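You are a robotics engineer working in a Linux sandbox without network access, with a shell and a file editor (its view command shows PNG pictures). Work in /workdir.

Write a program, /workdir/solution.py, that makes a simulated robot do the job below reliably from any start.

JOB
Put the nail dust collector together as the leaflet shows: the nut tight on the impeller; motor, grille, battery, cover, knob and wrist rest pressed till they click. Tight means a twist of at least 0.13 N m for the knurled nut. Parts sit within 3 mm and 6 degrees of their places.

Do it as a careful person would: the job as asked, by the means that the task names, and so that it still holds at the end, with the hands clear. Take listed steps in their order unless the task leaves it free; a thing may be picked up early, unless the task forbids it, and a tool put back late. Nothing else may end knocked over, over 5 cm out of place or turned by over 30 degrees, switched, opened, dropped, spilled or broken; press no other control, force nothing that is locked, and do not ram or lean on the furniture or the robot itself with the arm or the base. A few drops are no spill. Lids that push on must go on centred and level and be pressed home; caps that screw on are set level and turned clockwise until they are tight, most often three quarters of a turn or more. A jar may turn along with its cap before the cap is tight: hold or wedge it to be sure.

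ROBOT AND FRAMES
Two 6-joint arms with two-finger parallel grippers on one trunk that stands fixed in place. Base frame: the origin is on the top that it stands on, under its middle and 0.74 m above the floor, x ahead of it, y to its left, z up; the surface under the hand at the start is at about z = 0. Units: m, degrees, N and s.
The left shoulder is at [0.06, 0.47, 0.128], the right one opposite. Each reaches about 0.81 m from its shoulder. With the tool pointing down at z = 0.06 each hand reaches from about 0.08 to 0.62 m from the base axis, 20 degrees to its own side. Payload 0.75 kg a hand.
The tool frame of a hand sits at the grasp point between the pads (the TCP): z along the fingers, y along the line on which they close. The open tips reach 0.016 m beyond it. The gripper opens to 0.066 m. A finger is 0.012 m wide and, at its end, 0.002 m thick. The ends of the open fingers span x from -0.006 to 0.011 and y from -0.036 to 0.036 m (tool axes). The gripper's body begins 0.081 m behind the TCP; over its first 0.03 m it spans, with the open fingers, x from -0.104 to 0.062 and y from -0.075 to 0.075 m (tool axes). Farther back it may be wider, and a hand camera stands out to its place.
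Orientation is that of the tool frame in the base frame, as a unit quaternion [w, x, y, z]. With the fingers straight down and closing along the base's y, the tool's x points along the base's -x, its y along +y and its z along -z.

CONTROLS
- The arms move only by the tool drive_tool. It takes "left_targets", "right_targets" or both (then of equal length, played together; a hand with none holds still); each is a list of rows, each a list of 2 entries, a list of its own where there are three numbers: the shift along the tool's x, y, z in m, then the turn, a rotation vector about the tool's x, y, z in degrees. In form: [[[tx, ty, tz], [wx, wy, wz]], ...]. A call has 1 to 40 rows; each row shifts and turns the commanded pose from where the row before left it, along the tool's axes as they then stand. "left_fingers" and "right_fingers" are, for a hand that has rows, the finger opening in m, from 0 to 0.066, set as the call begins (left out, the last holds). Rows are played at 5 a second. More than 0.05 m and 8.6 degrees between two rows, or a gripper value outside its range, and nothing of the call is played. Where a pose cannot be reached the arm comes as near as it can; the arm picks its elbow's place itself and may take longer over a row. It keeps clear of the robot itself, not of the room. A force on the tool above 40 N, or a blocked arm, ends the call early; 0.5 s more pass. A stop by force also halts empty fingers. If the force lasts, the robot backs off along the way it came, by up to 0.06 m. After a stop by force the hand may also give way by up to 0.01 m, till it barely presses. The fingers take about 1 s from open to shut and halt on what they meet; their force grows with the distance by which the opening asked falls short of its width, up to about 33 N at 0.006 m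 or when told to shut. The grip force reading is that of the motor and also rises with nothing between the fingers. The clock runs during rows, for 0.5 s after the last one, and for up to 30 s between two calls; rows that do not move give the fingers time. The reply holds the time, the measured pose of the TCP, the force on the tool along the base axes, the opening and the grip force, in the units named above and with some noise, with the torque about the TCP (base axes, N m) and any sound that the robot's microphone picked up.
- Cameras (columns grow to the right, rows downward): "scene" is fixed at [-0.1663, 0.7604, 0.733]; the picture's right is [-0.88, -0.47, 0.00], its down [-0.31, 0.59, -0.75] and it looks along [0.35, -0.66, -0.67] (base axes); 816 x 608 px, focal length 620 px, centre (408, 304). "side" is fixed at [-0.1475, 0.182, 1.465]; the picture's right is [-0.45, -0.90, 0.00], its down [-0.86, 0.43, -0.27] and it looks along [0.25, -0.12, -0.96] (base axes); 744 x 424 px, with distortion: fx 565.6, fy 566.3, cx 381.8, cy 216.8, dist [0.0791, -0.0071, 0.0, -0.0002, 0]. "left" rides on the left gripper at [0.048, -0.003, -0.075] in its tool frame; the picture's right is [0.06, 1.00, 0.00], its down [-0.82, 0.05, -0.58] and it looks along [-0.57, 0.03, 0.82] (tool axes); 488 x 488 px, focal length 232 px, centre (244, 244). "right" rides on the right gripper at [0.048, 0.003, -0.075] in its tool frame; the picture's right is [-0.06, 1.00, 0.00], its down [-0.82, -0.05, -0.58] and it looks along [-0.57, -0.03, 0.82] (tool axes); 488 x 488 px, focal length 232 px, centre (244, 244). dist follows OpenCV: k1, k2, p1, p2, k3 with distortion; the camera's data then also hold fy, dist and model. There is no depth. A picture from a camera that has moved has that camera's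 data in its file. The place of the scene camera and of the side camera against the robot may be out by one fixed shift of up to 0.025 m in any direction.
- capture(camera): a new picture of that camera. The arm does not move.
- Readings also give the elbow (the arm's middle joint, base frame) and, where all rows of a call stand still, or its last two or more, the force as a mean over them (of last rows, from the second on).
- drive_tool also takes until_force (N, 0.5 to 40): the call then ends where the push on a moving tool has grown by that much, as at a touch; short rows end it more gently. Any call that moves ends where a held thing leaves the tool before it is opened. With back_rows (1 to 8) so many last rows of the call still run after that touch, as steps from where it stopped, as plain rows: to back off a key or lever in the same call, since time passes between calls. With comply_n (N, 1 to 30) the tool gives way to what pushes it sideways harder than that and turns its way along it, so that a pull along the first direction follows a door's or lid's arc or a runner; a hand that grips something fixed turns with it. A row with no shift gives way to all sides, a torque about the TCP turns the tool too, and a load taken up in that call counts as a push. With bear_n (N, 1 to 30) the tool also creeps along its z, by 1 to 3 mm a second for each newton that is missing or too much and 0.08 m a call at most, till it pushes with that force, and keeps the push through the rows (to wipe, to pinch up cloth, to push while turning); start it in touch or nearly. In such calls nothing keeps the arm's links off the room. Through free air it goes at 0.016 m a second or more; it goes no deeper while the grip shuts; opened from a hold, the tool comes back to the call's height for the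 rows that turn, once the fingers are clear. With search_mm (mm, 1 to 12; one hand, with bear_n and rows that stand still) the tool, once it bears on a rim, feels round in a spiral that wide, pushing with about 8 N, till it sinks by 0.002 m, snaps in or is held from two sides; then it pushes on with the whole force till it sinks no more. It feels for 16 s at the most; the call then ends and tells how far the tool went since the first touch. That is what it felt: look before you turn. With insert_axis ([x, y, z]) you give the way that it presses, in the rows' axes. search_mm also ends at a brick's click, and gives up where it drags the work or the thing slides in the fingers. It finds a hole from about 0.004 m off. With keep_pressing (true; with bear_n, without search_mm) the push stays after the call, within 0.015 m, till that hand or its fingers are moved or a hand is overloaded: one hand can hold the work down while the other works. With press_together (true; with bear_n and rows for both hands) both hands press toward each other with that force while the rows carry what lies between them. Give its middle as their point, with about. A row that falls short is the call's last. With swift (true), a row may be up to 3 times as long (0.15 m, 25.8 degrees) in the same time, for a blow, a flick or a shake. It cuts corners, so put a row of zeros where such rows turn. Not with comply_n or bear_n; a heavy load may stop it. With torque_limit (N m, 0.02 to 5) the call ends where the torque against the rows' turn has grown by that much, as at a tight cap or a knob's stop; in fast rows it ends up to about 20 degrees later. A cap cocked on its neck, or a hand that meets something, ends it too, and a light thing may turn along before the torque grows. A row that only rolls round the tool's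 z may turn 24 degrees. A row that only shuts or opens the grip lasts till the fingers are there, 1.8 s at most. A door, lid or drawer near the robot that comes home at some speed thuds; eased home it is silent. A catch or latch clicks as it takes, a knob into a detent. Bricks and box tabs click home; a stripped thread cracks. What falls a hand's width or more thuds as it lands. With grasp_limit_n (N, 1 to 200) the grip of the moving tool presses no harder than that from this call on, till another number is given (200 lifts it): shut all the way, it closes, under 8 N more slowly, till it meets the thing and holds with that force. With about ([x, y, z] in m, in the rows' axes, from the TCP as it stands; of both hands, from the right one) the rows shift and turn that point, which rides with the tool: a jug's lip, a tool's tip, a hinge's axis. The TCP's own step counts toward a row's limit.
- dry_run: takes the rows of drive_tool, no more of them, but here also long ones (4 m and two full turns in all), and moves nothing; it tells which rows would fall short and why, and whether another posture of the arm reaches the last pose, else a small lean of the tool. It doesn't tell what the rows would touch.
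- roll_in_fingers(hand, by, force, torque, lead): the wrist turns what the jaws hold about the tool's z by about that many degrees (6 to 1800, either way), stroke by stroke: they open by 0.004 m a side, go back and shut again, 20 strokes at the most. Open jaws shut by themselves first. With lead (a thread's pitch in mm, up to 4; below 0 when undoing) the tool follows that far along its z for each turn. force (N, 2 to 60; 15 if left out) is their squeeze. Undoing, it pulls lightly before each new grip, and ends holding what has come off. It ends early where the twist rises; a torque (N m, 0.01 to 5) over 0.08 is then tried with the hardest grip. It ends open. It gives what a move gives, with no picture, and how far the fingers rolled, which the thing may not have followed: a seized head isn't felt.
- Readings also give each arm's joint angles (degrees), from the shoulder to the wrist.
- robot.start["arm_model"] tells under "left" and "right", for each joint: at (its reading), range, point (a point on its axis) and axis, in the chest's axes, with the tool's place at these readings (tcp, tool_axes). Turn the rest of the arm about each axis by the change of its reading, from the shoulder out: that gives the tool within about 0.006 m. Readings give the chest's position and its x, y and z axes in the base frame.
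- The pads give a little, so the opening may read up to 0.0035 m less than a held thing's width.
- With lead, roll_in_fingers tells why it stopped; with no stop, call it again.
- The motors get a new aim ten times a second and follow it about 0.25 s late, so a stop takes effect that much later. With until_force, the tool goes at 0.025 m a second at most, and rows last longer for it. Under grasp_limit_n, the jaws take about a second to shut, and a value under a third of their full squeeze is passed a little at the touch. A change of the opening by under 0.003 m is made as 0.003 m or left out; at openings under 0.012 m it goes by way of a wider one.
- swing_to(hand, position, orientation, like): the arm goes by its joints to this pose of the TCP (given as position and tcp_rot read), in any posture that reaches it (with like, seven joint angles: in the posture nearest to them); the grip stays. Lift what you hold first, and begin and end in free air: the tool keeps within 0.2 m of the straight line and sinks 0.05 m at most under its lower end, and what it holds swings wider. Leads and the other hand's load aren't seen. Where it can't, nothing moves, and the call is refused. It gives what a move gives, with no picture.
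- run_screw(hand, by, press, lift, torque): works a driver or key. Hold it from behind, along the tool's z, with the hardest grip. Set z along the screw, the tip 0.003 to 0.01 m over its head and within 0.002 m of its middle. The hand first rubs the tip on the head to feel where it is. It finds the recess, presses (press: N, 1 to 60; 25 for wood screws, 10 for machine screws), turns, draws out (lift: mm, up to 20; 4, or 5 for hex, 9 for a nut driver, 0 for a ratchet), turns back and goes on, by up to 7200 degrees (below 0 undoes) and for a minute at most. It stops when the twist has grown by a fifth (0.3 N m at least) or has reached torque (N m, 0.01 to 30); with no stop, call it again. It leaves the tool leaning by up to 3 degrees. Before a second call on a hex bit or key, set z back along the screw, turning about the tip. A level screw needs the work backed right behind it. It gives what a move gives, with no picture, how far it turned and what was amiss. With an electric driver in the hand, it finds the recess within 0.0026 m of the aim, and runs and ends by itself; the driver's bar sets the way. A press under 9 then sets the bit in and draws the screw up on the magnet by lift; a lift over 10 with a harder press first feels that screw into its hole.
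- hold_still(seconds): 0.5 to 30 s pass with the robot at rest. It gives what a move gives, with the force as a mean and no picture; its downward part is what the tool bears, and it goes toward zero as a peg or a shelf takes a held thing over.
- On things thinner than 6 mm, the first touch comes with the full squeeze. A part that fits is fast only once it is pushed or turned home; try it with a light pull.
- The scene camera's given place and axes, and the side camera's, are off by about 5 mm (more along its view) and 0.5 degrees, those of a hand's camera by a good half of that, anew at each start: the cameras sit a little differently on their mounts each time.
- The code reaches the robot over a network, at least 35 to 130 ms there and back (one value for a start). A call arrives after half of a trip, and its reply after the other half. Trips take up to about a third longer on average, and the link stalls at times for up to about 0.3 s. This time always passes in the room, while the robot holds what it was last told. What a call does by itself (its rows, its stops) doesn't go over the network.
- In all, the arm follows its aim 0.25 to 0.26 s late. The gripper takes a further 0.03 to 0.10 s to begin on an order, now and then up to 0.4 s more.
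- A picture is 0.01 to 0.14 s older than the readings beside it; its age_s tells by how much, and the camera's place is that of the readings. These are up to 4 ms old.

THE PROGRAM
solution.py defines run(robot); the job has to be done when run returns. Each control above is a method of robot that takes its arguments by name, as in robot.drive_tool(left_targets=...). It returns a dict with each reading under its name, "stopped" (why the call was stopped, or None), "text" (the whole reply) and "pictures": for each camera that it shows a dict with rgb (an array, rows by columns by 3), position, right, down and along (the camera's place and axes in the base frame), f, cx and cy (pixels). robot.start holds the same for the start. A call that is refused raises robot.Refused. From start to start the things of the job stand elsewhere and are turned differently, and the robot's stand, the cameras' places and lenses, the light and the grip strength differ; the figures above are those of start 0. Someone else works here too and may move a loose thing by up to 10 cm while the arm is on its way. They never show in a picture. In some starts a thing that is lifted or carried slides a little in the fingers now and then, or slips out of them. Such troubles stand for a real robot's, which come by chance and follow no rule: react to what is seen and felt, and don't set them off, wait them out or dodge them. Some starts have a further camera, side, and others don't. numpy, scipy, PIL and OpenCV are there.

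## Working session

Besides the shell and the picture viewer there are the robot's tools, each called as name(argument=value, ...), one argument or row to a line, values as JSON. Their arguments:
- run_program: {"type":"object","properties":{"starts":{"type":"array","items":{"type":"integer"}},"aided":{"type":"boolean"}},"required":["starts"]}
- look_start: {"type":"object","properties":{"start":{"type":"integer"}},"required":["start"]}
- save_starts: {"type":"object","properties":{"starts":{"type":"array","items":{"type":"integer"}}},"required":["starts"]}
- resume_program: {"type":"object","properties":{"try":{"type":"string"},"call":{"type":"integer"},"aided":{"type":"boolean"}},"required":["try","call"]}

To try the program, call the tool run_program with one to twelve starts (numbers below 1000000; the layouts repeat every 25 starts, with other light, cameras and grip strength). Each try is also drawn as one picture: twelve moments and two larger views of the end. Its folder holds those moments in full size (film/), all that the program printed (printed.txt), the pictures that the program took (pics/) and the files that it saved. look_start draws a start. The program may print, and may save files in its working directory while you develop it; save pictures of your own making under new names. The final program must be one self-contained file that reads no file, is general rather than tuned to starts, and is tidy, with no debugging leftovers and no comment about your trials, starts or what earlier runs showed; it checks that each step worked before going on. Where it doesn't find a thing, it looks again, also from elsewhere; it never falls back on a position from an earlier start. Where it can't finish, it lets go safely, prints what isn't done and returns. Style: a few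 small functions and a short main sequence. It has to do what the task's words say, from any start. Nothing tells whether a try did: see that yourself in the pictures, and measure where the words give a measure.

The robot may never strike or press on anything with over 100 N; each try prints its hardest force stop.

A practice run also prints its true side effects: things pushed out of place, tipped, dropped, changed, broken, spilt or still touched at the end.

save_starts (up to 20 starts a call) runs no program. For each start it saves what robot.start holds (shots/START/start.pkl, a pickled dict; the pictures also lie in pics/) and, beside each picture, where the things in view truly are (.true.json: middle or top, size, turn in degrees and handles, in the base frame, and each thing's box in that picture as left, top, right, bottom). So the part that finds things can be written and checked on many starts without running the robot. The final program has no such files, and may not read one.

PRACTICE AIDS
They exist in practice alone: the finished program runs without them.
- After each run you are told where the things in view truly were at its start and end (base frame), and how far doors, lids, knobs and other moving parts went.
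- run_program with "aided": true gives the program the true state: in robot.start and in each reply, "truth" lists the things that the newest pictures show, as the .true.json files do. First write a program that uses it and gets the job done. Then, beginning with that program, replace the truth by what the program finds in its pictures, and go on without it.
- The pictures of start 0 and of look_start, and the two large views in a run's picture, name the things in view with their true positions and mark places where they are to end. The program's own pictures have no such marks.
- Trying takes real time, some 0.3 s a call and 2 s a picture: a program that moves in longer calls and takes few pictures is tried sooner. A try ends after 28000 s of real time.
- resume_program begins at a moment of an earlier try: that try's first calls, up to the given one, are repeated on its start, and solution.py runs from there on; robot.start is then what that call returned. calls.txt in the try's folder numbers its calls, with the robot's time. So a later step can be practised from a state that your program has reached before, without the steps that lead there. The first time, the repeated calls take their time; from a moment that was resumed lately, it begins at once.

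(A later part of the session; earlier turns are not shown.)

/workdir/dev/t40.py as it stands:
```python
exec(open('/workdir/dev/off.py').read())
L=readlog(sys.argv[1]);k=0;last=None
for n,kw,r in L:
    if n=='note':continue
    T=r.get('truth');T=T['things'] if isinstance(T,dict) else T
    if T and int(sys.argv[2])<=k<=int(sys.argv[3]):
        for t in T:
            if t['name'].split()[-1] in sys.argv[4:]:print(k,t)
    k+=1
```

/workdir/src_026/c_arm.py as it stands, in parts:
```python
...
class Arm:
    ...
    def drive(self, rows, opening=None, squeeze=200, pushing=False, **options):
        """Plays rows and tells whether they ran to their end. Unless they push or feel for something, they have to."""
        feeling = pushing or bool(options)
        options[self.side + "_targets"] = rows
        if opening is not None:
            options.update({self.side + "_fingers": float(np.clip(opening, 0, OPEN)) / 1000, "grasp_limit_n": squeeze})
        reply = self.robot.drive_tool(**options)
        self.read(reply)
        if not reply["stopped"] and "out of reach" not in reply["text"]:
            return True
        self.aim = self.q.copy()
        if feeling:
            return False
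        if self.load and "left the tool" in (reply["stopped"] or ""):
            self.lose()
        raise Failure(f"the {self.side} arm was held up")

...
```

```bash
cd /workdir && python3 dev/calls.py 026_start24 198 312 | cut -c1-165 | sed 's/right_fingers/f/; s/grasp_limit_n/g/' | grep -v "^    " | sed -n '1,14p;40,112p'
```

```text
198 r 8 2.2s tips [290.9  32.5  50.8] z [-1.1  0.2] q5 3 F [-0.2, -2.2, -0.8] T 0.06 o 22.3 28.1  
199 r 8 2.1s tips [292.6  34.3  52.4] z [-0.7  0.7] q5 2 F [0.3, -1.1, 0.3] T 0.01 o 22.3 28.1  
200 r 8 2.2s tips [292.3  33.3  53. ] z [-0.8  0.4] q5 2 F [0.0, -1.2, -0.8] T 0.03 o 22.3 27.8  
201 r 5 1.6s tips [291.6  31.9  45.7] z [-1.3 -0.5] q5 2 F [-5.7, -11.5, 5.1] T 0.0 o 22.3 28.1  
203 r 12 5.3s tips [292.6  31.1  43.3] z [-1.3 -0.9] q5 45 F [-3.8, -9.3, 4.2] T 0.09 o 22.6 17.9 torque_limit=0.1 f=0.0 g=18  
204 r 13 3.9s tips [291.3  30.7  38. ] z [-1.8 -1.4] q5 -45 F [-4.2, -8.0, 0.6] T -0.09 o 33.5 0.1 f=0.034 g=200  
205 r 6 2.6s tips [289.8  32.2  37.5] z [-1.8 -1.2] q5 -45 F [-1.8, -2.4, 0.9] T 0.0 o 22.9 6.1 f=0.0 g=4  
206 r 12 3.7s tips [292.3  31.1  36.5] z [-1.4 -1.4] q5 45 F [-0.9, -0.5, 0.7] T 0.09 o 22.9 6.0 torque_limit=0.1 f=0.0 g=7  
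207 r 13 3.8s tips [291.9  30.8  33.7] z [-1.6 -1.4] q5 -44 F [0.6, 1.0, 0.7] T -0.09 o 34.1 0.0 f=0.034 g=200  
208 r 6 2.6s tips [290.2  31.   33.5] z [-1.7 -1.5] q5 -45 F [1.6, 5.0, 0.0] T 0.0 o 23.2 5.0 f=0.0 g=4  
209 r 12 5.0s tips [290.8  30.5  33. ] z [-1.7 -1.7] q5 44 F [-3.3, -6.3, -3.1] T 0.09 o 23.2 5.0 torque_limit=0.1 f=0.0 g=7  
210 r 13 3.8s tips [290.1  29.8  34.1] z [-1.9 -1.9] q5 -45 F [0.9, 2.1, 0.3] T -0.04 o 34.1 0.0 f=0.034 g=200  
211 r 6 2.6s tips [289.8  31.1  32.9] z [-1.9 -1.5] q5 -45 F [-0.1, 2.4, 0.3] T 0.01 o 23.2 4.7 f=0.0 g=4  
212 r 12 4.6s tips [290.   29.5  33.3] z [-1.8 -1.9] q5 44 F [-1.3, -4.6, -4.0] T 0.07 o 23.2 4.4 torque_limit=0.1 f=0.0 g=7  
238 r 6 2.6s tips [288.8  31.1  39.9] z [-1.9 -1.8] q5 -45 F [0.7, 1.6, 2.1] T -0.07 o 23.2 5.2 f=0.0 g=4  
239 r 12 4.1s tips [291.6  30.1  37.7] z [-1.6 -1.6] q5 44 F [5.3, 10.0, 4.5] T 0.12 o 22.9 4.9 torque_limit=0.1 f=0.0 g=7  
240 r 13 4.3s tips [291.4  30.2  37.9] z [-1.8 -1.6] q5 -45 F [-2.9, -4.8, -0.4] T -0.06 o 34.1 0.0 f=0.034 g=200  
241 r 6 2.5s tips [289.4  31.   37.1] z [-1.7 -1.6] q5 -45 F [-1.7, -2.8, -0.3] T -0.06 o 23.2 4.2 f=0.0 g=4 pop 
242 r 12 4.2s tips [291.4  31.   37.9] z [-1.6 -1.5] q5 45 F [2.4, 4.7, 2.2] T 0.07 o 22.9 8.3 torque_limit=0.1 f=0.0 g=7  
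243 r 6 1.8s tips [291.4  31.   38. ] z [-1.6 -1.5] q5 45 F [2.7, 5.0, 1.1] T 0.08 o 22.3 27.0 f=0.0 g=200  
244 r 11 2.8s tips [291.1  30.8  37.6] z [-1.7 -1.4] q5 45 F [6.3, 10.9, 3.2] T -0.03 o 22.3 26.9  
245 r 11 2.8s tips [291.   29.9  35.4] z [-2.1 -2.1] q5 45 F [0.7, 1.4, 0.6] T 0.03 o 22.3 27.0 snap 
246 r 13 3.5s tips [291.   31.   33.4] z [-1.9 -1.8] q5 -45 F [4.1, 10.2, -0.6] T -0.03 o 34.4 0.1 f=0.034 g=200  
247 r 6 2.6s tips [289.1  30.2  33. ] z [-2.2 -2.1] q5 -45 F [3.4, 8.3, -0.4] T 0.0 o 23.2 4.4 f=0.0 g=4  
248 r 12 4.2s tips [289.8  29.4  33.4] z [-2.  -2.1] q5 45 F [1.2, 4.0, -1.3] T 0.06 o 23.2 4.3 torque_limit=0.1 f=0.0 g=7  
249 r 13 3.8s tips [290.5  30.   36.8] z [-2.  -2.1] q5 -45 F [-3.5, -6.9, -2.8] T -0.05 o 34.1 0.0 f=0.034 g=200  
250 r 6 2.6s tips [289.   31.   37.2] z [-2. -2.] q5 -45 F [-1.9, -1.9, 0.3] T -0.04 o 23.2 4.8 f=0.0 g=4  
251 r 12 4.6s tips [291.1  29.9  36.3] z [-1.7 -2.1] q5 45 F [-0.2, -1.4, 0.1] T 0.08 o 23.2 4.3 torque_limit=0.1 f=0.0 g=7  
252 r 13 3.4s tips [290.5  31.   36.3] z [-1.8 -1.7] q5 -45 F [1.0, 2.8, -1.7] T -0.05 o 34.1 0.0 f=0.034 g=200  
253 r 6 2.6s tips [288.9  30.7  36.4] z [-2.  -1.8] q5 -45 F [-0.2, -0.8, -0.1] T -0.01 o 23.2 5.1 f=0.0 g=4  
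254 r 12 5.0s tips [290.8  30.   36.4] z [-1.7 -2. ] q5 44 F [-0.5, -0.9, -2.7] T 0.1 o 23.2 4.8 torque_limit=0.1 f=0.0 g=7  
255 r 13 3.4s tips [290.5  30.1  38.1] z [-1.8 -1.8] q5 -45 F [-0.5, -1.7, -1.0] T -0.11 o 34.1 0.2 f=0.034 g=200  
256 r 6 2.6s tips [289.2  29.9  39. ] z [-2. -2.] q5 -45 F [2.4, 4.8, 1.3] T 0.02 o 23.2 5.2 f=0.0 g=4  
257 r 12 3.4s tips [289.9  29.7  38.7] z [-1.8 -1.7] q5 45 F [4.8, 12.0, 3.4] T 0.07 o 22.9 5.2 torque_limit=0.1 f=0.0 g=7  
258 r 13 4.2s tips [291.5  31.2  43.1] z [-1.6 -1.4] q5 -44 F [-1.1, -2.2, 0.6] T -0.05 o 34.1 0.0 f=0.034 g=200  
259 r 6 4.2s tips [294.1  31.4  45.9] z [-1.5 -1.2] q5 -45 F [-0.9, -1.6, 1.4] T 0.02 o 0.0 0.1 f=0.0 g=4  
260 r 10 2.5s tips [293.4  30.4 119.7] z [-1.7 -1.5] q5 -45 F [-6.5, -13.9, -4.3] T 0.01 o 0.0 0.1  
261 r 27 6.9s tips [ 317.4 -469.7  274.7] z [-9.2  0.9] q5 -3 F [6.0, 0.6, 3.6] T 0.06 o 0.0 0.0  
262 l 24 5.5s tips [290.5  26.9 106.8] z [1.2 1. ] q5 2 F [-4.6, 8.3, -1.3] T -0.03 o 65.7 0.2 left_fingers=0.066 g=200  
264 l 6 2.7s tips [290.5  26.6 106.9] z [1.3 0.8] q5 2 F [-2.9, 4.6, -1.0] T 0.05 o 33.8 0.1 left_fingers=0.034 g=200  
265 l 10 2.6s tips [289.5  27.9  59. ] z [ 0.  -0.3] q5 1 F [-0.2, -0.2, 2.3] T 0.07 o 33.8 0.1  
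266 l 8 2.2s tips [291.   26.9  57.9] z [ 0.9 -2.5] q5 1 F [-0.1, -1.7, 2.5] T 0.03 o 33.8 0.0  
267 l 5 1.6s tips [288.8  30.8  37. ] z [-0.2 -0.2] q5 1 F [-2.0, 2.8, 1.0] T 0.0 o 33.8 0.2  
268 l 12 5.0s tips [289.4  31.1  35.5] z [-0.3 -0. ] q5 -45 F [0.3, 0.3, 3.0] T 0.07 o 23.2 16.2 torque_limit=0.1 left_fingers=0.0 g=18  
269 l 13 3.4s tips [289.2  31.5  34.6] z [-0.4  0.2] q5 45 F [-1.0, 2.3, 0.2] T -0.05 o 34.1 0.0 left_fingers=0.034 g=200  
270 l 6 2.5s tips [289.   30.2  34.7] z [-0.5 -0.1] q5 45 F [-0.9, 1.9, -0.6] T -0.01 o 23.6 6.1 left_fingers=0.0 g=4  
271 l 12 4.2s tips [289.2  30.5  34.5] z [-0.3 -0. ] q5 -45 F [-2.0, 3.1, 0.2] T 0.11 o 23.6 5.6 torque_limit=0.1 left_fingers=0.0 g=7  
272 l 13 3.4s tips [288.8  31.2  34.6] z [-0.6  0.1] q5 44 F [-1.0, 1.3, -0.3] T -0.07 o 33.5 0.1 left_fingers=0.034 g=200  
273 l 6 2.6s tips [288.6  30.1  34.3] z [-0.5 -0.1] q5 45 F [1.5, -4.4, 2.2] T 0.05 o 23.6 3.8 left_fingers=0.0 g=4  
274 l 12 4.2s tips [289.4  30.8  34.3] z [-0.5  0.2] q5 -45 F [0.6, -2.6, -1.3] T 0.07 o 23.6 7.1 torque_limit=0.1 left_fingers=0.0 g=7  
275 l 13 3.4s tips [288.7  32.   34.6] z [-0.6  0.4] q5 45 F [-1.1, 2.3, -1.2] T -0.04 o 33.5 0.1 left_fingers=0.034 g=200  
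276 l 6 2.5s tips [288.6  30.4  34.3] z [-0.4  0.1] q5 45 F [3.0, -3.7, -0.1] T -0.04 o 23.6 3.3 left_fingers=0.0 g=4  
277 l 12 4.2s tips [289.3  31.2  34.5] z [-0.6  0.2] q5 -45 F [-0.8, 1.7, 0.3] T 0.1 o 23.2 7.4 torque_limit=0.1 left_fingers=0.0 g=7  
278 l 13 3.4s tips [289.2  31.7  35.4] z [-0.6  0.4] q5 45 F [-1.6, 3.1, -0.9] T -0.06 o 34.4 0.1 left_fingers=0.034 g=200  
279 l 6 2.6s tips [288.9  30.   35.6] z [-0.4  0.2] q5 45 F [0.7, -1.0, 0.0] T -0.08 o 23.2 4.9 left_fingers=0.0 g=4  
280 l 12 4.6s tips [289.6  31.7  35.4] z [-0.6  0.3] q5 -45 F [-1.9, 0.7, -3.1] T 0.13 o 22.9 6.9 torque_limit=0.1 left_fingers=0.0 g=7  
281 l 13 3.4s tips [289.5  31.4  35.6] z [-0.6  0.3] q5 45 F [1.8, -2.2, -0.2] T -0.07 o 33.8 0.2 left_fingers=0.034 g=200  
282 l 6 2.5s tips [288.5  30.5  35.2] z [-0.5  0.2] q5 45 F [2.1, -4.3, 0.7] T -0.04 o 22.9 6.2 left_fingers=0.0 g=4  
283 l 12 4.6s tips [289.2  31.5  35.7] z [-0.6  0.3] q5 -44 F [-0.4, 1.7, -0.3] T 0.08 o 23.2 6.1 torque_limit=0.1 left_fingers=0.0 g=7  
284 l 13 3.4s tips [288.7  32.   36.3] z [-0.8  0.5] q5 45 F [-0.7, 1.5, -0.1] T -0.05 o 34.1 0.1 left_fingers=0.034 g=200  
285 l 6 2.6s tips [288.4  30.6  36.1] z [-0.6  0.3] q5 45 F [-0.2, -0.4, -0.5] T 0.02 o 22.9 5.0 left_fingers=0.0 g=4  
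286 l 12 4.9s tips [289.2  31.4  36.4] z [-0.7  0.3] q5 -45 F [0.1, 0.0, 0.0] T 0.07 o 22.9 4.1 torque_limit=0.1 left_fingers=0.0 g=7  
287 l 13 3.4s tips [289.6  31.3  35.8] z [-0.5  0.3] q5 45 F [1.6, -4.2, -0.2] T -0.1 o 34.1 0.0 left_fingers=0.034 g=200  
288 l 6 2.6s tips [288.   31.2  36. ] z [-0.6  0.4] q5 45 F [-1.4, 1.0, 0.6] T 0.0 o 22.9 4.0 left_fingers=0.0 g=4  
289 l 12 5.8s tips [289.9  33.6  36.6] z [-0.7  0.8] q5 -44 F [-0.7, 1.9, 0.8] T 0.13 o 22.9 4.5 torque_limit=0.1 left_fingers=0.0 g=7 pop 
290 l 6 1.7s tips [289.8  33.7  37.5] z [-0.8  0.8] q5 -45 F [-2.0, 5.7, -1.7] T 0.06 o 22.0 25.7 left_fingers=0.0 g=200  
291 l 11 2.8s tips [290.   35.   35.5] z [-0.7  1.1] q5 -45 F [1.9, -0.5, -1.3] T 0.07 o 22.0 26.3 snap 
292 l 13 3.4s tips [287.9  33.1  36.2] z [-0.9  0.8] q5 45 F [-0.6, 2.2, -2.0] T -0.05 o 34.1 0.0 left_fingers=0.034 g=200  
293 l 6 2.6s tips [287.2  31.3  36.6] z [-0.8  0.6] q5 45 F [0.2, -1.8, 0.5] T 0.05 o 23.6 5.3 left_fingers=0.0 g=4  
294 l 12 5.9s tips [289.9  34.9  37.1] z [-1.1  1. ] q5 -38 F [0.4, -0.2, 2.7] T -0.1 o 22.0 5.3 torque_limit=0.1 left_fingers=0.0 g=7 pop stopped in row
295 l 6 1.8s tips [291.   37.7  38.3] z [-1.1  1.4] q5 -38 F [0.1, 0.3, 4.2] T -0.05 o 16.1 28.2 left_fingers=0.0 g=200  
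296 l 11 2.8s tips [291.1  39.9  37.3] z [-1.3  1.8] q5 -38 F [-1.2, 4.7, 3.1] T -0.09 o 14.9 27.9  
297 l 11 2.8s tips [291.2  40.2  37. ] z [-1.3  1.7] q5 -37 F [0.7, 1.8, 4.2] T -0.11 o 14.9 27.8  
298 l 11 2.7s tips [291.2  40.4  36.8] z [-1.3  1.8] q5 -38 F [-0.4, 2.0, 5.3] T 0.08 o 14.9 28.3  
299 l 12 3.6s tips [289.5  32.6  39.1] z [-0.7  0.3] q5 45 F [0.6, 1.6, 0.0] T -0.05 o 34.1 0.0 left_fingers=0.034 g=200  
300 l 6 2.6s tips [288.9  31.1  39.3] z [-0.5  0.1] q5 46 F [0.6, 1.0, -0.7] T -0.06 o 23.2 3.7 left_fingers=0.0 g=4  
301 l 6 1.7s tips [288.8  31.2  39.4] z [-0.6  0.2] q5 46 F [1.0, 0.0, 1.0] T -0.03 o 22.6 25.2 left_fingers=0.0 g=200  
302 l 1 0.8s tips [289.   31.   39.1] z [-0.7  0.1] q5 44 F [2.7, -5.2, 1.6] T 0.25 o 22.6 25.6  
303 l 1 0.8s tips [289.   30.9  39.2] z [-0.6  0. ] q5 43 F [-0.8, 1.2, -0.8] T 0.27 o 22.6 25.0  
304 l 1 0.8s tips [289.   31.   39.2] z [-0.6  0.1] q5 41 F [-0.4, 1.7, -0.1] T 0.32 o 22.6 25.2  
305 l 1 0.9s tips [289.   31.   39.2] z [-0.7  0.1] q5 40 F [-0.3, 2.0, 0.6] T 0.31 o 22.6 25.6  
306 l 1 0.7s tips [289.   31.   39.2] z [-0.6  0. ] q5 38 F [2.1, -3.3, 0.0] T 0.33 o 22.6 25.3  
307 l 3 1.4s tips [288.7  31.5  39.2] z [-0.8  0.3] q5 37 F [1.0, -2.2, -0.9] T 0.04 o 34.7 0.0 left_fingers=0.035 g=200  
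308 l 12 3.0s tips [287.7  32.9 124.9] z [-1.4  1.1] q5 38 F [-0.5, -0.1, -3.5] T 0.06 o 34.7 0.0  
309 l 11 3.5s tips [288.9  27.1 108.2] z [-0.1 -0.5] q5 1 F [3.3, -6.0, 1.8] T 0.03 o 65.7 0.1 left_fingers=0.066 g=200  
311 l 6 2.7s tips [288.8  26.7 108.2] z [ 0.  -0.6] q5 1 F [3.0, -7.5, 1.1] T 0.05 o 12.1 0.0 left_fingers=0.012 g=200  
312 l 8 2.2s tips [289.4  29.1  79.8] z [ 0.  -0.6] q5 1 F [0.4, -0.7, 3.0] T 0.0 o 12.1 0.1  
```

```bash
cd /workdir && python3 dev/calls.py 026_start7 314 357 | cut -c1-165 | sed 's/right_fingers/f/; s/grasp_limit_n/g/' | sed -n '1,16p;28,60p'; python3 dev/t40.py 026_start7 330 357 pack | awk '{$2="";$3="";$4=""; print}' | uniq -f1 | cut -c1-170
```

```text
314 r 12 3.2s tips [ 305.3 -514.8   46.5] z [-0.3  0.2] q5 89 F [0.7, 0.5, 2.4] T 0.06 o 47.9 0.1 f=0.048 g=200  
    measure battery m0.63 [ 305.4 -515.7   -4.5] [-0.5 -2.2  0.4] [-0.  0. -0.] 
316 r 8 2.3s tips [ 305.5 -517.3   47.1] z [ 0.  -0.3] q5 89 F [0.6, 1.4, 2.4] T -0.04 o 47.9 0.1  
317 r 8 2.2s tips [ 305.9 -517.2   29.3] z [ 0.1 -0.3] q5 89 F [0.9, 0.7, 2.6] T -0.04 o 47.9 0.0  
    measure battery m0.61 [ 305.3 -515.6   -3.8] [-0.1  0.1  0.7] [ 0.  -0.   0.2] 
    pick {'name': 'battery', 'err': array([-0.71, -1.  , -0.29,  0.  ,  0.  , -0.  ])}
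319 r 6 2.1s tips [ 305.6 -516.6   28.3] z [0.2 0.1] q5 89 F [-1.7, 1.4, 3.8] T -0.08 o 37.4 33.5 f=0.0 g=200  
    load battery m0.72 [ 2.  -0.4 -3.6] [ 0.1 -0.1  0.3]
321 r 13 3.3s tips [ 301.5 -518.2  131.1] z [-0.4 -0.1] q5 89 F [0.5, 0.1, -5.4] T 0.07 o 37.4 32.9  
    load battery m0.79 [ 0.3  0.1 -0.3] [0.1 0.4 0.1]
323 r 19 4.6s tips [ 305.9 -174.8  141.3] z [ 0.6 -0.1] q5 55 F [-3.6, -4.7, -3.9] T -0.03 o 37.4 33.6  
    load battery m0.86 [0.1 0.1 0. ] [-0.   0.1 -0.1]
    hidden {'shown': 24}
325 r 8 2.3s tips [ 304.8 -169.4  110. ] z [0.7 0.5] q5 54 F [2.3, 0.7, 0.7] T 0.04 o 37.4 33.4  
326 r 8 2.2s tips [ 304.  -171.9  111.1] z [1.9 1.6] q5 55 F [0.2, 1.0, -0.4] T -0.08 o 37.4 33.0  
    load battery m0.92 [ 0.   0.1 -0.1] [0.1 0.  0.2]
335 r 11 2.8s tips [ 305.4 -171.9   69.9] z [0.7 0.5] q5 54 F [-2.2, -1.2, 6.6] T 0.02 o 37.4 32.9  
336 r 11 1.8s tips [ 305.4 -171.9   69.9] z [0.7 0.5] q5 54 F [0.5, 1.3, 2.6] T 0.0 o 37.4 33.4  stopped in row 7 (right hand): the force on the tool passed its limi
    load battery m0.91 [ 0.9 -0.  -0.6] [-0.1  1.1 -0.1]
    housing  m0.90 [ 303.6 -100.9    0.1] [ 0.6 -0.3 -0.7] [-0.   0.1 -0.1] 37
338 r 3 1.6s tips [ 305.7 -171.8   70. ] z [0.8 0.5] q5 54 F [0.6, 0.0, 0.0] T -0.01 o 49.3 0.1 f=0.049 g=200  
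339 r 10 2.6s tips [ 304.1 -172.4  129.2] z [0.4 0.2] q5 55 F [0.5, -0.1, -3.1] T 0.02 o 49.3 0.0  
340 r 3 1.3s tips [ 303.3 -171.7  139. ] z [0.1 0.3] q5 54 F [-0.2, -0.2, -3.7] T 0.03 o 66.0 0.0 f=0.066 g=200  
    housing  m0.98 [ 302.3 -100.4    0.5] [-1.3  0.5  0.5] [-0.  -0.2  0.2] 57
    after {'name': 'battery', 'way': array([-0.5 ,  0.02,  1.53, -0.  ,  0.04, -0.  ]), 'match': np.float64(0.9144538658365141)}
342 r 6 2.6s tips [ 302.7 -171.6  140.5] z [-0.2  0.4] q5 54 F [-0.5, 0.4, -2.1] T 0.05 o 11.6 0.0 f=0.012 g=200  
343 r 8 2.2s tips [ 304.  -169.1  116.5] z [0.5 0.8] q5 55 F [1.5, 0.5, 1.9] T 0.01 o 11.6 0.0  
344 r 6 1.7s tips [ 302.4 -173.7  111.2] z [ 0.4 -0.3] q5 55 F [1.7, 1.1, 2.0] T 0.03 o 11.6 0.1  
345 r 6 1.8s tips [ 301.8 -173.1  111.2] z [ 0.  -0.4] q5 55 F [-4.0, -3.9, -1.1] T -0.01 o 11.6 0.1  
346 r 6 1.8s tips [ 302.4 -171.9  111.4] z [ 0.1 -0.1] q5 55 F [2.1, 3.4, -1.3] T -0.06 o 11.6 0.1  
347 r 6 1.7s tips [ 303.2 -173.   111.9] z [ 0.4 -0.4] q5 54 F [0.2, -0.5, -1.1] T -0.03 o 11.6 0.0  
348 r 6 1.8s tips [ 302.  -171.8  111.9] z [ 0.  -0.2] q5 55 F [-1.7, -2.1, -2.0] T 0.03 o 11.6 0.1  
349 r 6 1.8s tips [ 301.9 -172.2  110.9] z [ 0.  -0.2] q5 55 F [3.6, 4.0, 1.4] T -0.06 o 11.6 0.1  
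350 r 6 1.7s tips [ 302.2 -172.5  111.7] z [ 0.1 -0.2] q5 55 F [-1.2, -1.2, -2.5] T -0.1 o 11.6 0.1  
351 r 6 1.8s tips [ 302.1 -171.4  110.9] z [ 0.  -0.1] q5 55 F [-1.8, -3.5, 0.6] T 0.02 o 11.6 0.0  
352 r 6 1.8s tips [ 301.1 -172.6  111.3] z [-0.2 -0.3] q5 55 F [-0.5, -2.0, -3.2] T 0.01 o 11.6 0.2  
353 r 6 1.7s tips [ 302.3 -172.4  112. ] z [ 0.1 -0.3] q5 55 F [-0.5, -1.0, -2.2] T 0.01 o 11.6 0.0  
354 r 6 1.8s tips [ 301.5 -171.5  112.1] z [-0.2 -0.1] q5 55 F [1.7, 2.3, -0.6] T 0.03 o 11.6 0.1  
355 r 15 19.3s tips [ 300.1 -173.3   82.1] z [0.8 1.5] q5 55 F [2.4, 3.1, 9.3] T -0.07 o 11.6 0.0 bear_n=8 search_mm=2.5 snap 
356 r 10 1.0s tips [ 300.1 -173.3   82.2] z [0.9 1.6] q5 55 F [-1.0, -0.9, 0.2] T 0.05 o 11.6 0.0 until_force=0.5  stopped in row 2 (right hand): the force on the to
357 r 9 2.4s tips [ 300.1 -175.1  127.5] z [0.5 0.7] q5 56 F [0.5, 0.0, -3.2] T 0.07 o 11.6 0.1  
330    'centre': [0.308, -0.172, 0.096], 'size': [0.038, 0.07, 0.042], 'yaw': -89.0, 'tilt': 1, 'foot_top_z': [0.074, 0.118]}
331    'centre': [0.307, -0.172, 0.086], 'size': [0.038, 0.07, 0.042], 'yaw': -89.0, 'tilt': 0, 'foot_top_z': [0.065, 0.107]}
333    'centre': [0.308, -0.171, 0.066], 'size': [0.038, 0.07, 0.042], 'yaw': -90.0, 'tilt': 0, 'foot_top_z': [0.045, 0.087]}
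334    'centre': [0.308, -0.171, 0.063], 'size': [0.038, 0.07, 0.042], 'yaw': -90.0, 'tilt': 0, 'foot_top_z': [0.041, 0.084]}
335    'centre': [0.308, -0.171, 0.062], 'size': [0.038, 0.07, 0.042], 'yaw': -90.0, 'tilt': 0, 'foot_top_z': [0.041, 0.084]}
336    'centre': [0.308, -0.171, 0.063], 'size': [0.038, 0.07, 0.042], 'yaw': -90.0, 'tilt': 0, 'foot_top_z': [0.041, 0.084]}
355    'centre': [0.308, -0.171, 0.061], 'size': [0.038, 0.07, 0.042], 'yaw': -90.0, 'tilt': 0, 'foot_top_z': [0.04, 0.082]}
```

```bash
cd /workdir && ls && wc -l src/*.py && cat src/a_geo.py src/b_parts.py
```

```text
dev
pics
runs
shots
solution.py
src
src_016
src_021
src_023
src_024
src_026
start0
  135 src/a_geo.py
  140 src/b_parts.py
  263 src/c_arm.py
  177 src/d_see.py
  117 src/e_find.py
  181 src/f_bench.py
  124 src/g_plan.py
  149 src/h_work.py
  256 src/i_fit.py
 1542 total
"""Puts the nail dust collector together with two arms and their hand cameras.

Lengths are in mm, poses are 4x4 matrices in the base frame, joint angles are in radians.
"""
import itertools
from collections import namedtuple
from contextlib import suppress
from dataclasses import dataclass
from functools import lru_cache

import cv2
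import numpy as np
from numpy.linalg import inv, norm
from scipy.optimize import least_squares
from scipy.spatial.transform import Rotation

X, Y, Z = np.eye(3)
DEG = np.pi / 180
DOWN = np.diag([-1.0, 1.0, -1.0, 1.0])


# ---------------------------------------------------------------- geometry

def pose(position=(0, 0, 0), rotation=np.eye(3)):
    matrix = np.eye(4)
    matrix[:3, :3], matrix[:3, 3] = rotation, position
    return matrix


def twist(vector):
    """The pose made of a shift and a rotation vector."""
    return pose(vector[:3], cv2.Rodrigues(np.array(vector[3:], float))[0])


def untwist(matrix):
    return np.r_[matrix[:3, 3], Rotation.from_matrix(matrix[:3, :3]).as_rotvec()]


def turn(axis, degrees):
    return twist(np.r_[0, 0, 0, axis * degrees * DEG])


def at(x=0.0, y=0.0, z=0.0, yaw=0.0):
    return pose((x, y, z)) @ turn(Z, yaw)


def apply(matrix, points):
    return points @ matrix[:3, :3].T + matrix[:3, 3]


def heading(vector):
    return np.arctan2(vector[1], vector[0]) / DEG


def gap(start, goal):
    """The shift and the turn from one pose to another, along the base axes."""
    return np.r_[goal[:3, 3] - start[:3, 3], untwist(goal @ inv(start))[3:]]


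def spread(shift, degrees):
    """Six standard deviations from those of the shift and of the turn."""
    return np.r_[np.ones(3) * shift, np.ones(3) * degrees * DEG]


def box(a, b, z0, z1, r=0.0, x=0.0, y=0.0, soft=0.0):
    """An upright prism with the half sides a and b, the corner radius r and rims of the radius soft."""
    return x, y, a, b, r, z0, z1, soft


def disc(r, z0, z1, x=0.0, y=0.0):
    return box(r, r, z0, z1, r, x, y)


def distance(prism, points):
    def corner(u, v, r):
        return np.hypot(np.maximum(u + r, 0), np.maximum(v + r, 0)) + np.minimum(np.maximum(u, v) + r, 0) - r

    x, y, a, b, r, z0, z1, soft = prism
    side = corner(np.abs(points[..., 0] - x) - a, np.abs(points[..., 1] - y) - b, r)
    return corner(side, np.maximum(z0 - points[..., 2], points[..., 2] - z1), soft)


def line(start, end, count):
    """Edge samples along a line: rows of a point and a direction."""
    start, end = np.array(start, float), np.array(end, float)
    points = start + np.outer((np.arange(count) + 0.5) / count, end - start)
    return np.c_[points, np.tile((end - start) / norm(end - start), (count, 1))]


def rim(prism, z, step):
    """Edge samples round a prism at the height z."""
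    x, y, a, b, r = prism[:5]
    corners = np.array([(a - r, b - r, 0), (r - a, b - r, 0), (r - a, r - b, 0), (a - r, r - b, 0)]) + (x, y, z)
    samples = []
    for k, (corner, following) in enumerate(zip(corners, np.roll(corners, -1, 0))):
        count = round(r * np.pi / 2 / step)
        angle = (k + (np.arange(count) + 0.5) / max(count, 1)) * np.pi / 2
        out = np.c_[np.cos(angle), np.sin(angle), 0 * angle]
        samples.append(np.c_[corner + r * out, np.cross(Z, out)])
        out = r * turn(Z, 90 * k + 90)[:3, 0]
        if norm(following - corner) > 1:
            samples.append(line(corner + out, following + out, max(1, int(norm(following - corner) / step))))
    return np.vstack(samples)


def moved(matrix, samples):
    return np.c_[apply(matrix, samples[:, :3]), samples[:, 3:] @ matrix[:3, :3].T]


class Shape:
    """Prisms less hollows, with the edges and the round walls that show in a picture.

    Each wall is a disc and the frame that it stands in. Blanks are parts of another colour.
    """

    def __init__(self, solids, edges, hollows=(), walls=(), blanks=()):
        self.solids, self.edges, self.hollows, self.walls, self.blanks = solids, np.vstack(edges), hollows, walls, blanks
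        self.radius = max(np.hypot(abs(x) + a - r, abs(y) + b - r) + r for x, y, a, b, r, *_ in solids)

    def distance(self, points):
        result = np.min([distance(solid, points) for solid in self.solids], 0)
        for hollow in self.hollows:
            result = np.maximum(result, -distance(hollow, points))
        return result

    def outline(self, eye):
        """The edges and, as seen from the eye, the flanks of the round walls."""
        samples = [self.edges]
        for (x, y, r, _, _, z0, z1, _), frame in self.walls:
            towards = apply(inv(frame), eye)[:2] - (x, y)
            half = np.arccos(min(1, r / norm(towards))) / DEG
            for angle in heading(towards) + np.array([half, -half]):
                foot = (x, y, 0) + r * turn(Z, angle)[:3, 0]
                samples.append(moved(frame, line(foot + z0 * Z, foot + z1 * Z, int(np.clip((z1 - z0) / 2, 2, 30)))))
        return np.vstack(samples)


# ---------------------------------------------------------------- the kit

WELL, BAY, SHAFT, PEGS = (-20.1, 30.05), (-2.1, -71.2), (-69.0, -71.0), (71.0, 0.0)


def housing_shape():
    body, bay = box(95, 105, 3, 69, 7.5), box(35.7, 19.7, 40, 99, 0, *BAY)
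    recess, tray = box(67.2, 67.2, 61, 99, 0, *WELL), box(63.2, 63.2, 46.2, 99, 0, *WELL)
    well, seat = disc(57.9, 12, 99, *WELL), box(16.8, 16.8, 5, 99, 0, *WELL)
    pins = [disc(3, 69, 80, *SHAFT), disc(4, 69, 81, PEGS[0], -60), disc(4, 69, 81, PEGS[0], 60)]
    edges = [rim(body, 69, 7), rim(body, 3, 14), rim(recess, 69, 9), rim(bay, 69, 7),
             rim(well, 46.2, 10), rim(well, 12, 10), rim(seat, 11.5, 6)]
    edges += [rim(box(3, 3, 0, 0, 0, WELL[0], WELL[1] + y), 5, 6) for y in (-8, 8)]
    return Shape([body, *pins], edges, [recess, tray, well, seat, bay])


def leaflet_shape(lean=153):
    steps = [box(95 - k * lean / 16, 210, 0, 33 * k + 33, 0, 95 + k * lean / 16, 0) for k in range(8)]
    corners = [(0, -210, 0), (0, 210, 0), (lean, 210, 265), (lean, -210, 265)]
    return Shape(steps, [line(corners[k - 1], corners[k], 25) for k in range(4)])


def motor_shape(a=16, t=5):
    plate, can, lid, shaft = box(a, a, 0, t), disc(14.8, t, 16.4), disc(14, 16.4, 17.8), disc(3, 17.8, 39.4)
    edges = [rim(plate, 0, 3), rim(plate, t, 3), rim(can, t, 4), rim(can, 16.4, 3), rim(lid, 17.8, 3), rim(shaft, 17.8, 2.4),
             rim(disc(2.2, 0, 0), 39.4, 2), *(line((x, y, 0), (x, y, t), 2) for x in (a, -a) for y in (a, -a))]
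    return Shape([plate, can, lid, shaft], edges, walls=[(can, at()), (shaft, at())])


def impeller_shape(r=51.65, t=2, hub=11.7, hole=3.25):
    plate, boss = disc(r, 0, t), disc(hub, t, 12)
    return Shape([plate, boss], [rim(plate, t, 5), rim(boss, 12, 2.5), rim(disc(hole, 0, 12), 12, 1.5)])


def nut_shape(top=11.38, r=11.75, hole=3.25):
    return Shape([disc(top, 0, 9)], [rim(disc(top, 0, 9), 9, 2), rim(disc(hole, 0, 9), 9, 1.5), rim(disc(r, 0, 9), 0, 3)])


def filter_shape(a=62.5, t=13, inner=57.35, bar=3.95, r=8.6):
    frame, knob = box(a, a, 0, t), disc(r, t, 26)
    panes = [box((inner - bar) / 2, inner, -1, t + 0.1, 0, side * (inner + bar) / 2) for side in (1, -1)]
    return Shape([frame, knob], [rim(frame, t, 5), rim(frame, 0, 9), rim(knob, 26, 2.5), *(rim(p, t, 7) for p in panes)],
                 blanks=panes)


def grille_shape(a=66.5, t=5, inner=59.7, r=16.45):
    frame, knob = box(a, a, 0, t), disc(r, t, 17)
    return Shape([frame, knob], [rim(frame, t, 5), rim(frame, 0, 9), rim(box(inner, inner, 0, t), t, 7), rim(knob, 17, 3)])


def block_shape(a, b, h, r):
    body = box(a, b, 0, h, r)
    return Shape([body], [rim(body, h, 3), rim(body, 0, 4)])


def knob_shape(top=11.1, r=11.8, h=14.8):
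    return Shape([disc(top, 0, h)], [rim(disc(top, 0, h), h, 2), rim(disc(r, 0, h), 0, 3)], walls=[(disc(r, 1, h - 3), at())])


def rest_shape(a=92, b=19, h=13, r=8):
    """A cushion: all of its edges are rounded, so that only their flanks show."""
    walls = [(disc(r, r - w, w - r, i * (u - r), j * (v - r)), at(z=h) @ frame) for i in (1, -1) for j in (1, -1)
             for u, v, w, frame in ((a, b, h, at()), (h, b, a, turn(Y, 90)), (a, h, b, turn(X, 90)))]
    core = [rim(box(a - r - 1, b - r - 1, 0, 0), z, 8) for z in (1.5, 2 * h - 1.5)]
    return Shape([box(a, b, 0, 2 * h, r, soft=r)], core, walls=walls)


@dataclass
class Lie:
    """One way in which a thing can lie on the table."""
    levels: tuple  # two heights between which its plan stays the same
    period: float  # the turn after which it looks the same, 0 if it is round
    poses: tuple = (at(),)  # the poses that it may have then, the usual one first


@dataclass
class Thing:
    """Something on the table, with all that is needed to find it, hold it and fit it."""
    name: str
    shape: Shape
    colour: tuple  # ranges of red over green, blue over green and brightness, in logs against the table
    lies: list
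    width: float = 0.0  # between the fingers
    grip: float = 0.0  # height of the fingertips over its foot
    seat: np.ndarray = None  # its pose in the housing
    entry: float = 0.0  # how far over its seat it meets its guide
    sunk: float = 0.0  # how far over its seat its foot stays at most when it is lowered into that
    clicks: bool = True
    round: bool = True  # the fingers may take it from any side
    place: np.ndarray = None  # its pose as last seen

    def footing(self):
        """How it lies, and the frame that it lies on."""
        ways = [(lie, body) for lie in self.lies for body in lie.poses]
        lie, body = max(ways, key=lambda way: way[1][2, :3] @ self.place[2, :3])
        return lie, self.place @ inv(body)

    def aloft(self):
        """Whether it lies on something other than the table."""
        return self.footing()[1][2, 3] > 6

    def sits(self, place, goal):
        """Whether, at this place, all of its foot is down in the guide that leads to the goal."""
        way = inv(goal) @ place
        return norm(way[:2, 3]) < 3 and apply(way, self.shape.edges[:, :3] * (1, 1, 0))[:, 2].max() < self.sunk


ANY = (-9, 9)
WHITE, METAL = ((0.11, 0.36), (-0.03, 0.2), (-0.9, 9)), ((0.09, 0.36), (-0.01, 0.3), ANY)
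GREY, MINT = ((0.06, 0.36), (0.04, 0.3), (-9, 0.1)), ((-0.1, 0.12), (-0.05, 0.16), (0.1, 9))
ORANGE, BRASS = ((0.6, 9), (-9, -0.2), ANY), ((0.1, 0.62), (-9, -0.1), ANY)
BLUE, GREEN, PINK = ((-9, 0.05), (0.22, 9), ANY), ((-9, -0.11), (-9, 0.05), ANY), ((0.38, 9), (-0.05, 0.45), ANY)


def kit():
    on_its_shaft = [at(-9, 0, 21.4) @ turn(Y, 119.2) @ turn(Z, roll) for roll in (0, 11, -11, 22, -22)]
    on_its_side = Lie((15, 15), 360, (at(-12, 0, 16.4) @ turn(Y, 94.4), *on_its_shaft))
    return [
        Thing("housing", housing_shape(), WHITE, [Lie((5, 67), 360)]),
        Thing("leaflet", leaflet_shape(), WHITE, [Lie((0, 1), 360)]),
        Thing("motor", motor_shape(), METAL, [on_its_side, Lie((2, 7), 90)], 29, 9, at(*WELL, 6), 6, 3.5),
        Thing("impeller", impeller_shape(), ORANGE, [Lie((0, 3), 0)], 23.4, 4.5, at(*WELL, 24), 22, 18, clicks=False),
        Thing("nut", nut_shape(), BRASS, [Lie((2, 8), 0)], 24, 2, at(*WELL, 36), 10, 10, clicks=False),
        Thing("filter", filter_shape(), BLUE, [Lie((12, 12), 180)], 17.2, 15.5, at(*WELL, 49), 15, 6, clicks=False),
        Thing("grille", grille_shape(), GREY, [Lie((2, 5), 90)], 32.9, 7.5, at(*WELL, 64), 5, 3.5),
        Thing("battery", block_shape(34.8, 18.6, 42, 1), GREEN, [Lie((4, 40), 180)], 38, 33.5, at(*BAY, 40), 29, 20, round=False),
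        Thing("cover", block_shape(38.5, 22.5, 16, 3), MINT, [Lie((15, 15), 180)], 45, 4, at(*BAY, 70), 12, 8, round=False),
        Thing("knob", knob_shape(), METAL, [Lie((3, 14), 0)], 24, 4, at(*SHAFT, 70), 11, 7),
        Thing("rest", rest_shape(), PINK, [Lie((6, 20), 180)], 38, 6, at(*PEGS, 70, 90), 11, 6, round=False),
    ]


def fixture_shape():
    """The robot's own post and the feet of its arms."""
    pole = [disc(22, z, z + 25, -0.33 * (z - 88)) for z in range(100, 500, 25)]
    feet = [prism for y in (470, -470)
            for prism in (disc(106, 0, 25, 60, y), box(80, 70, 0, 60, 0, -60, y), disc(72, 0, 170, 60, y))]
    return Shape([disc(50, 0, 60), disc(33, 0, 105), *pole, *feet], [np.zeros((0, 6))])
```

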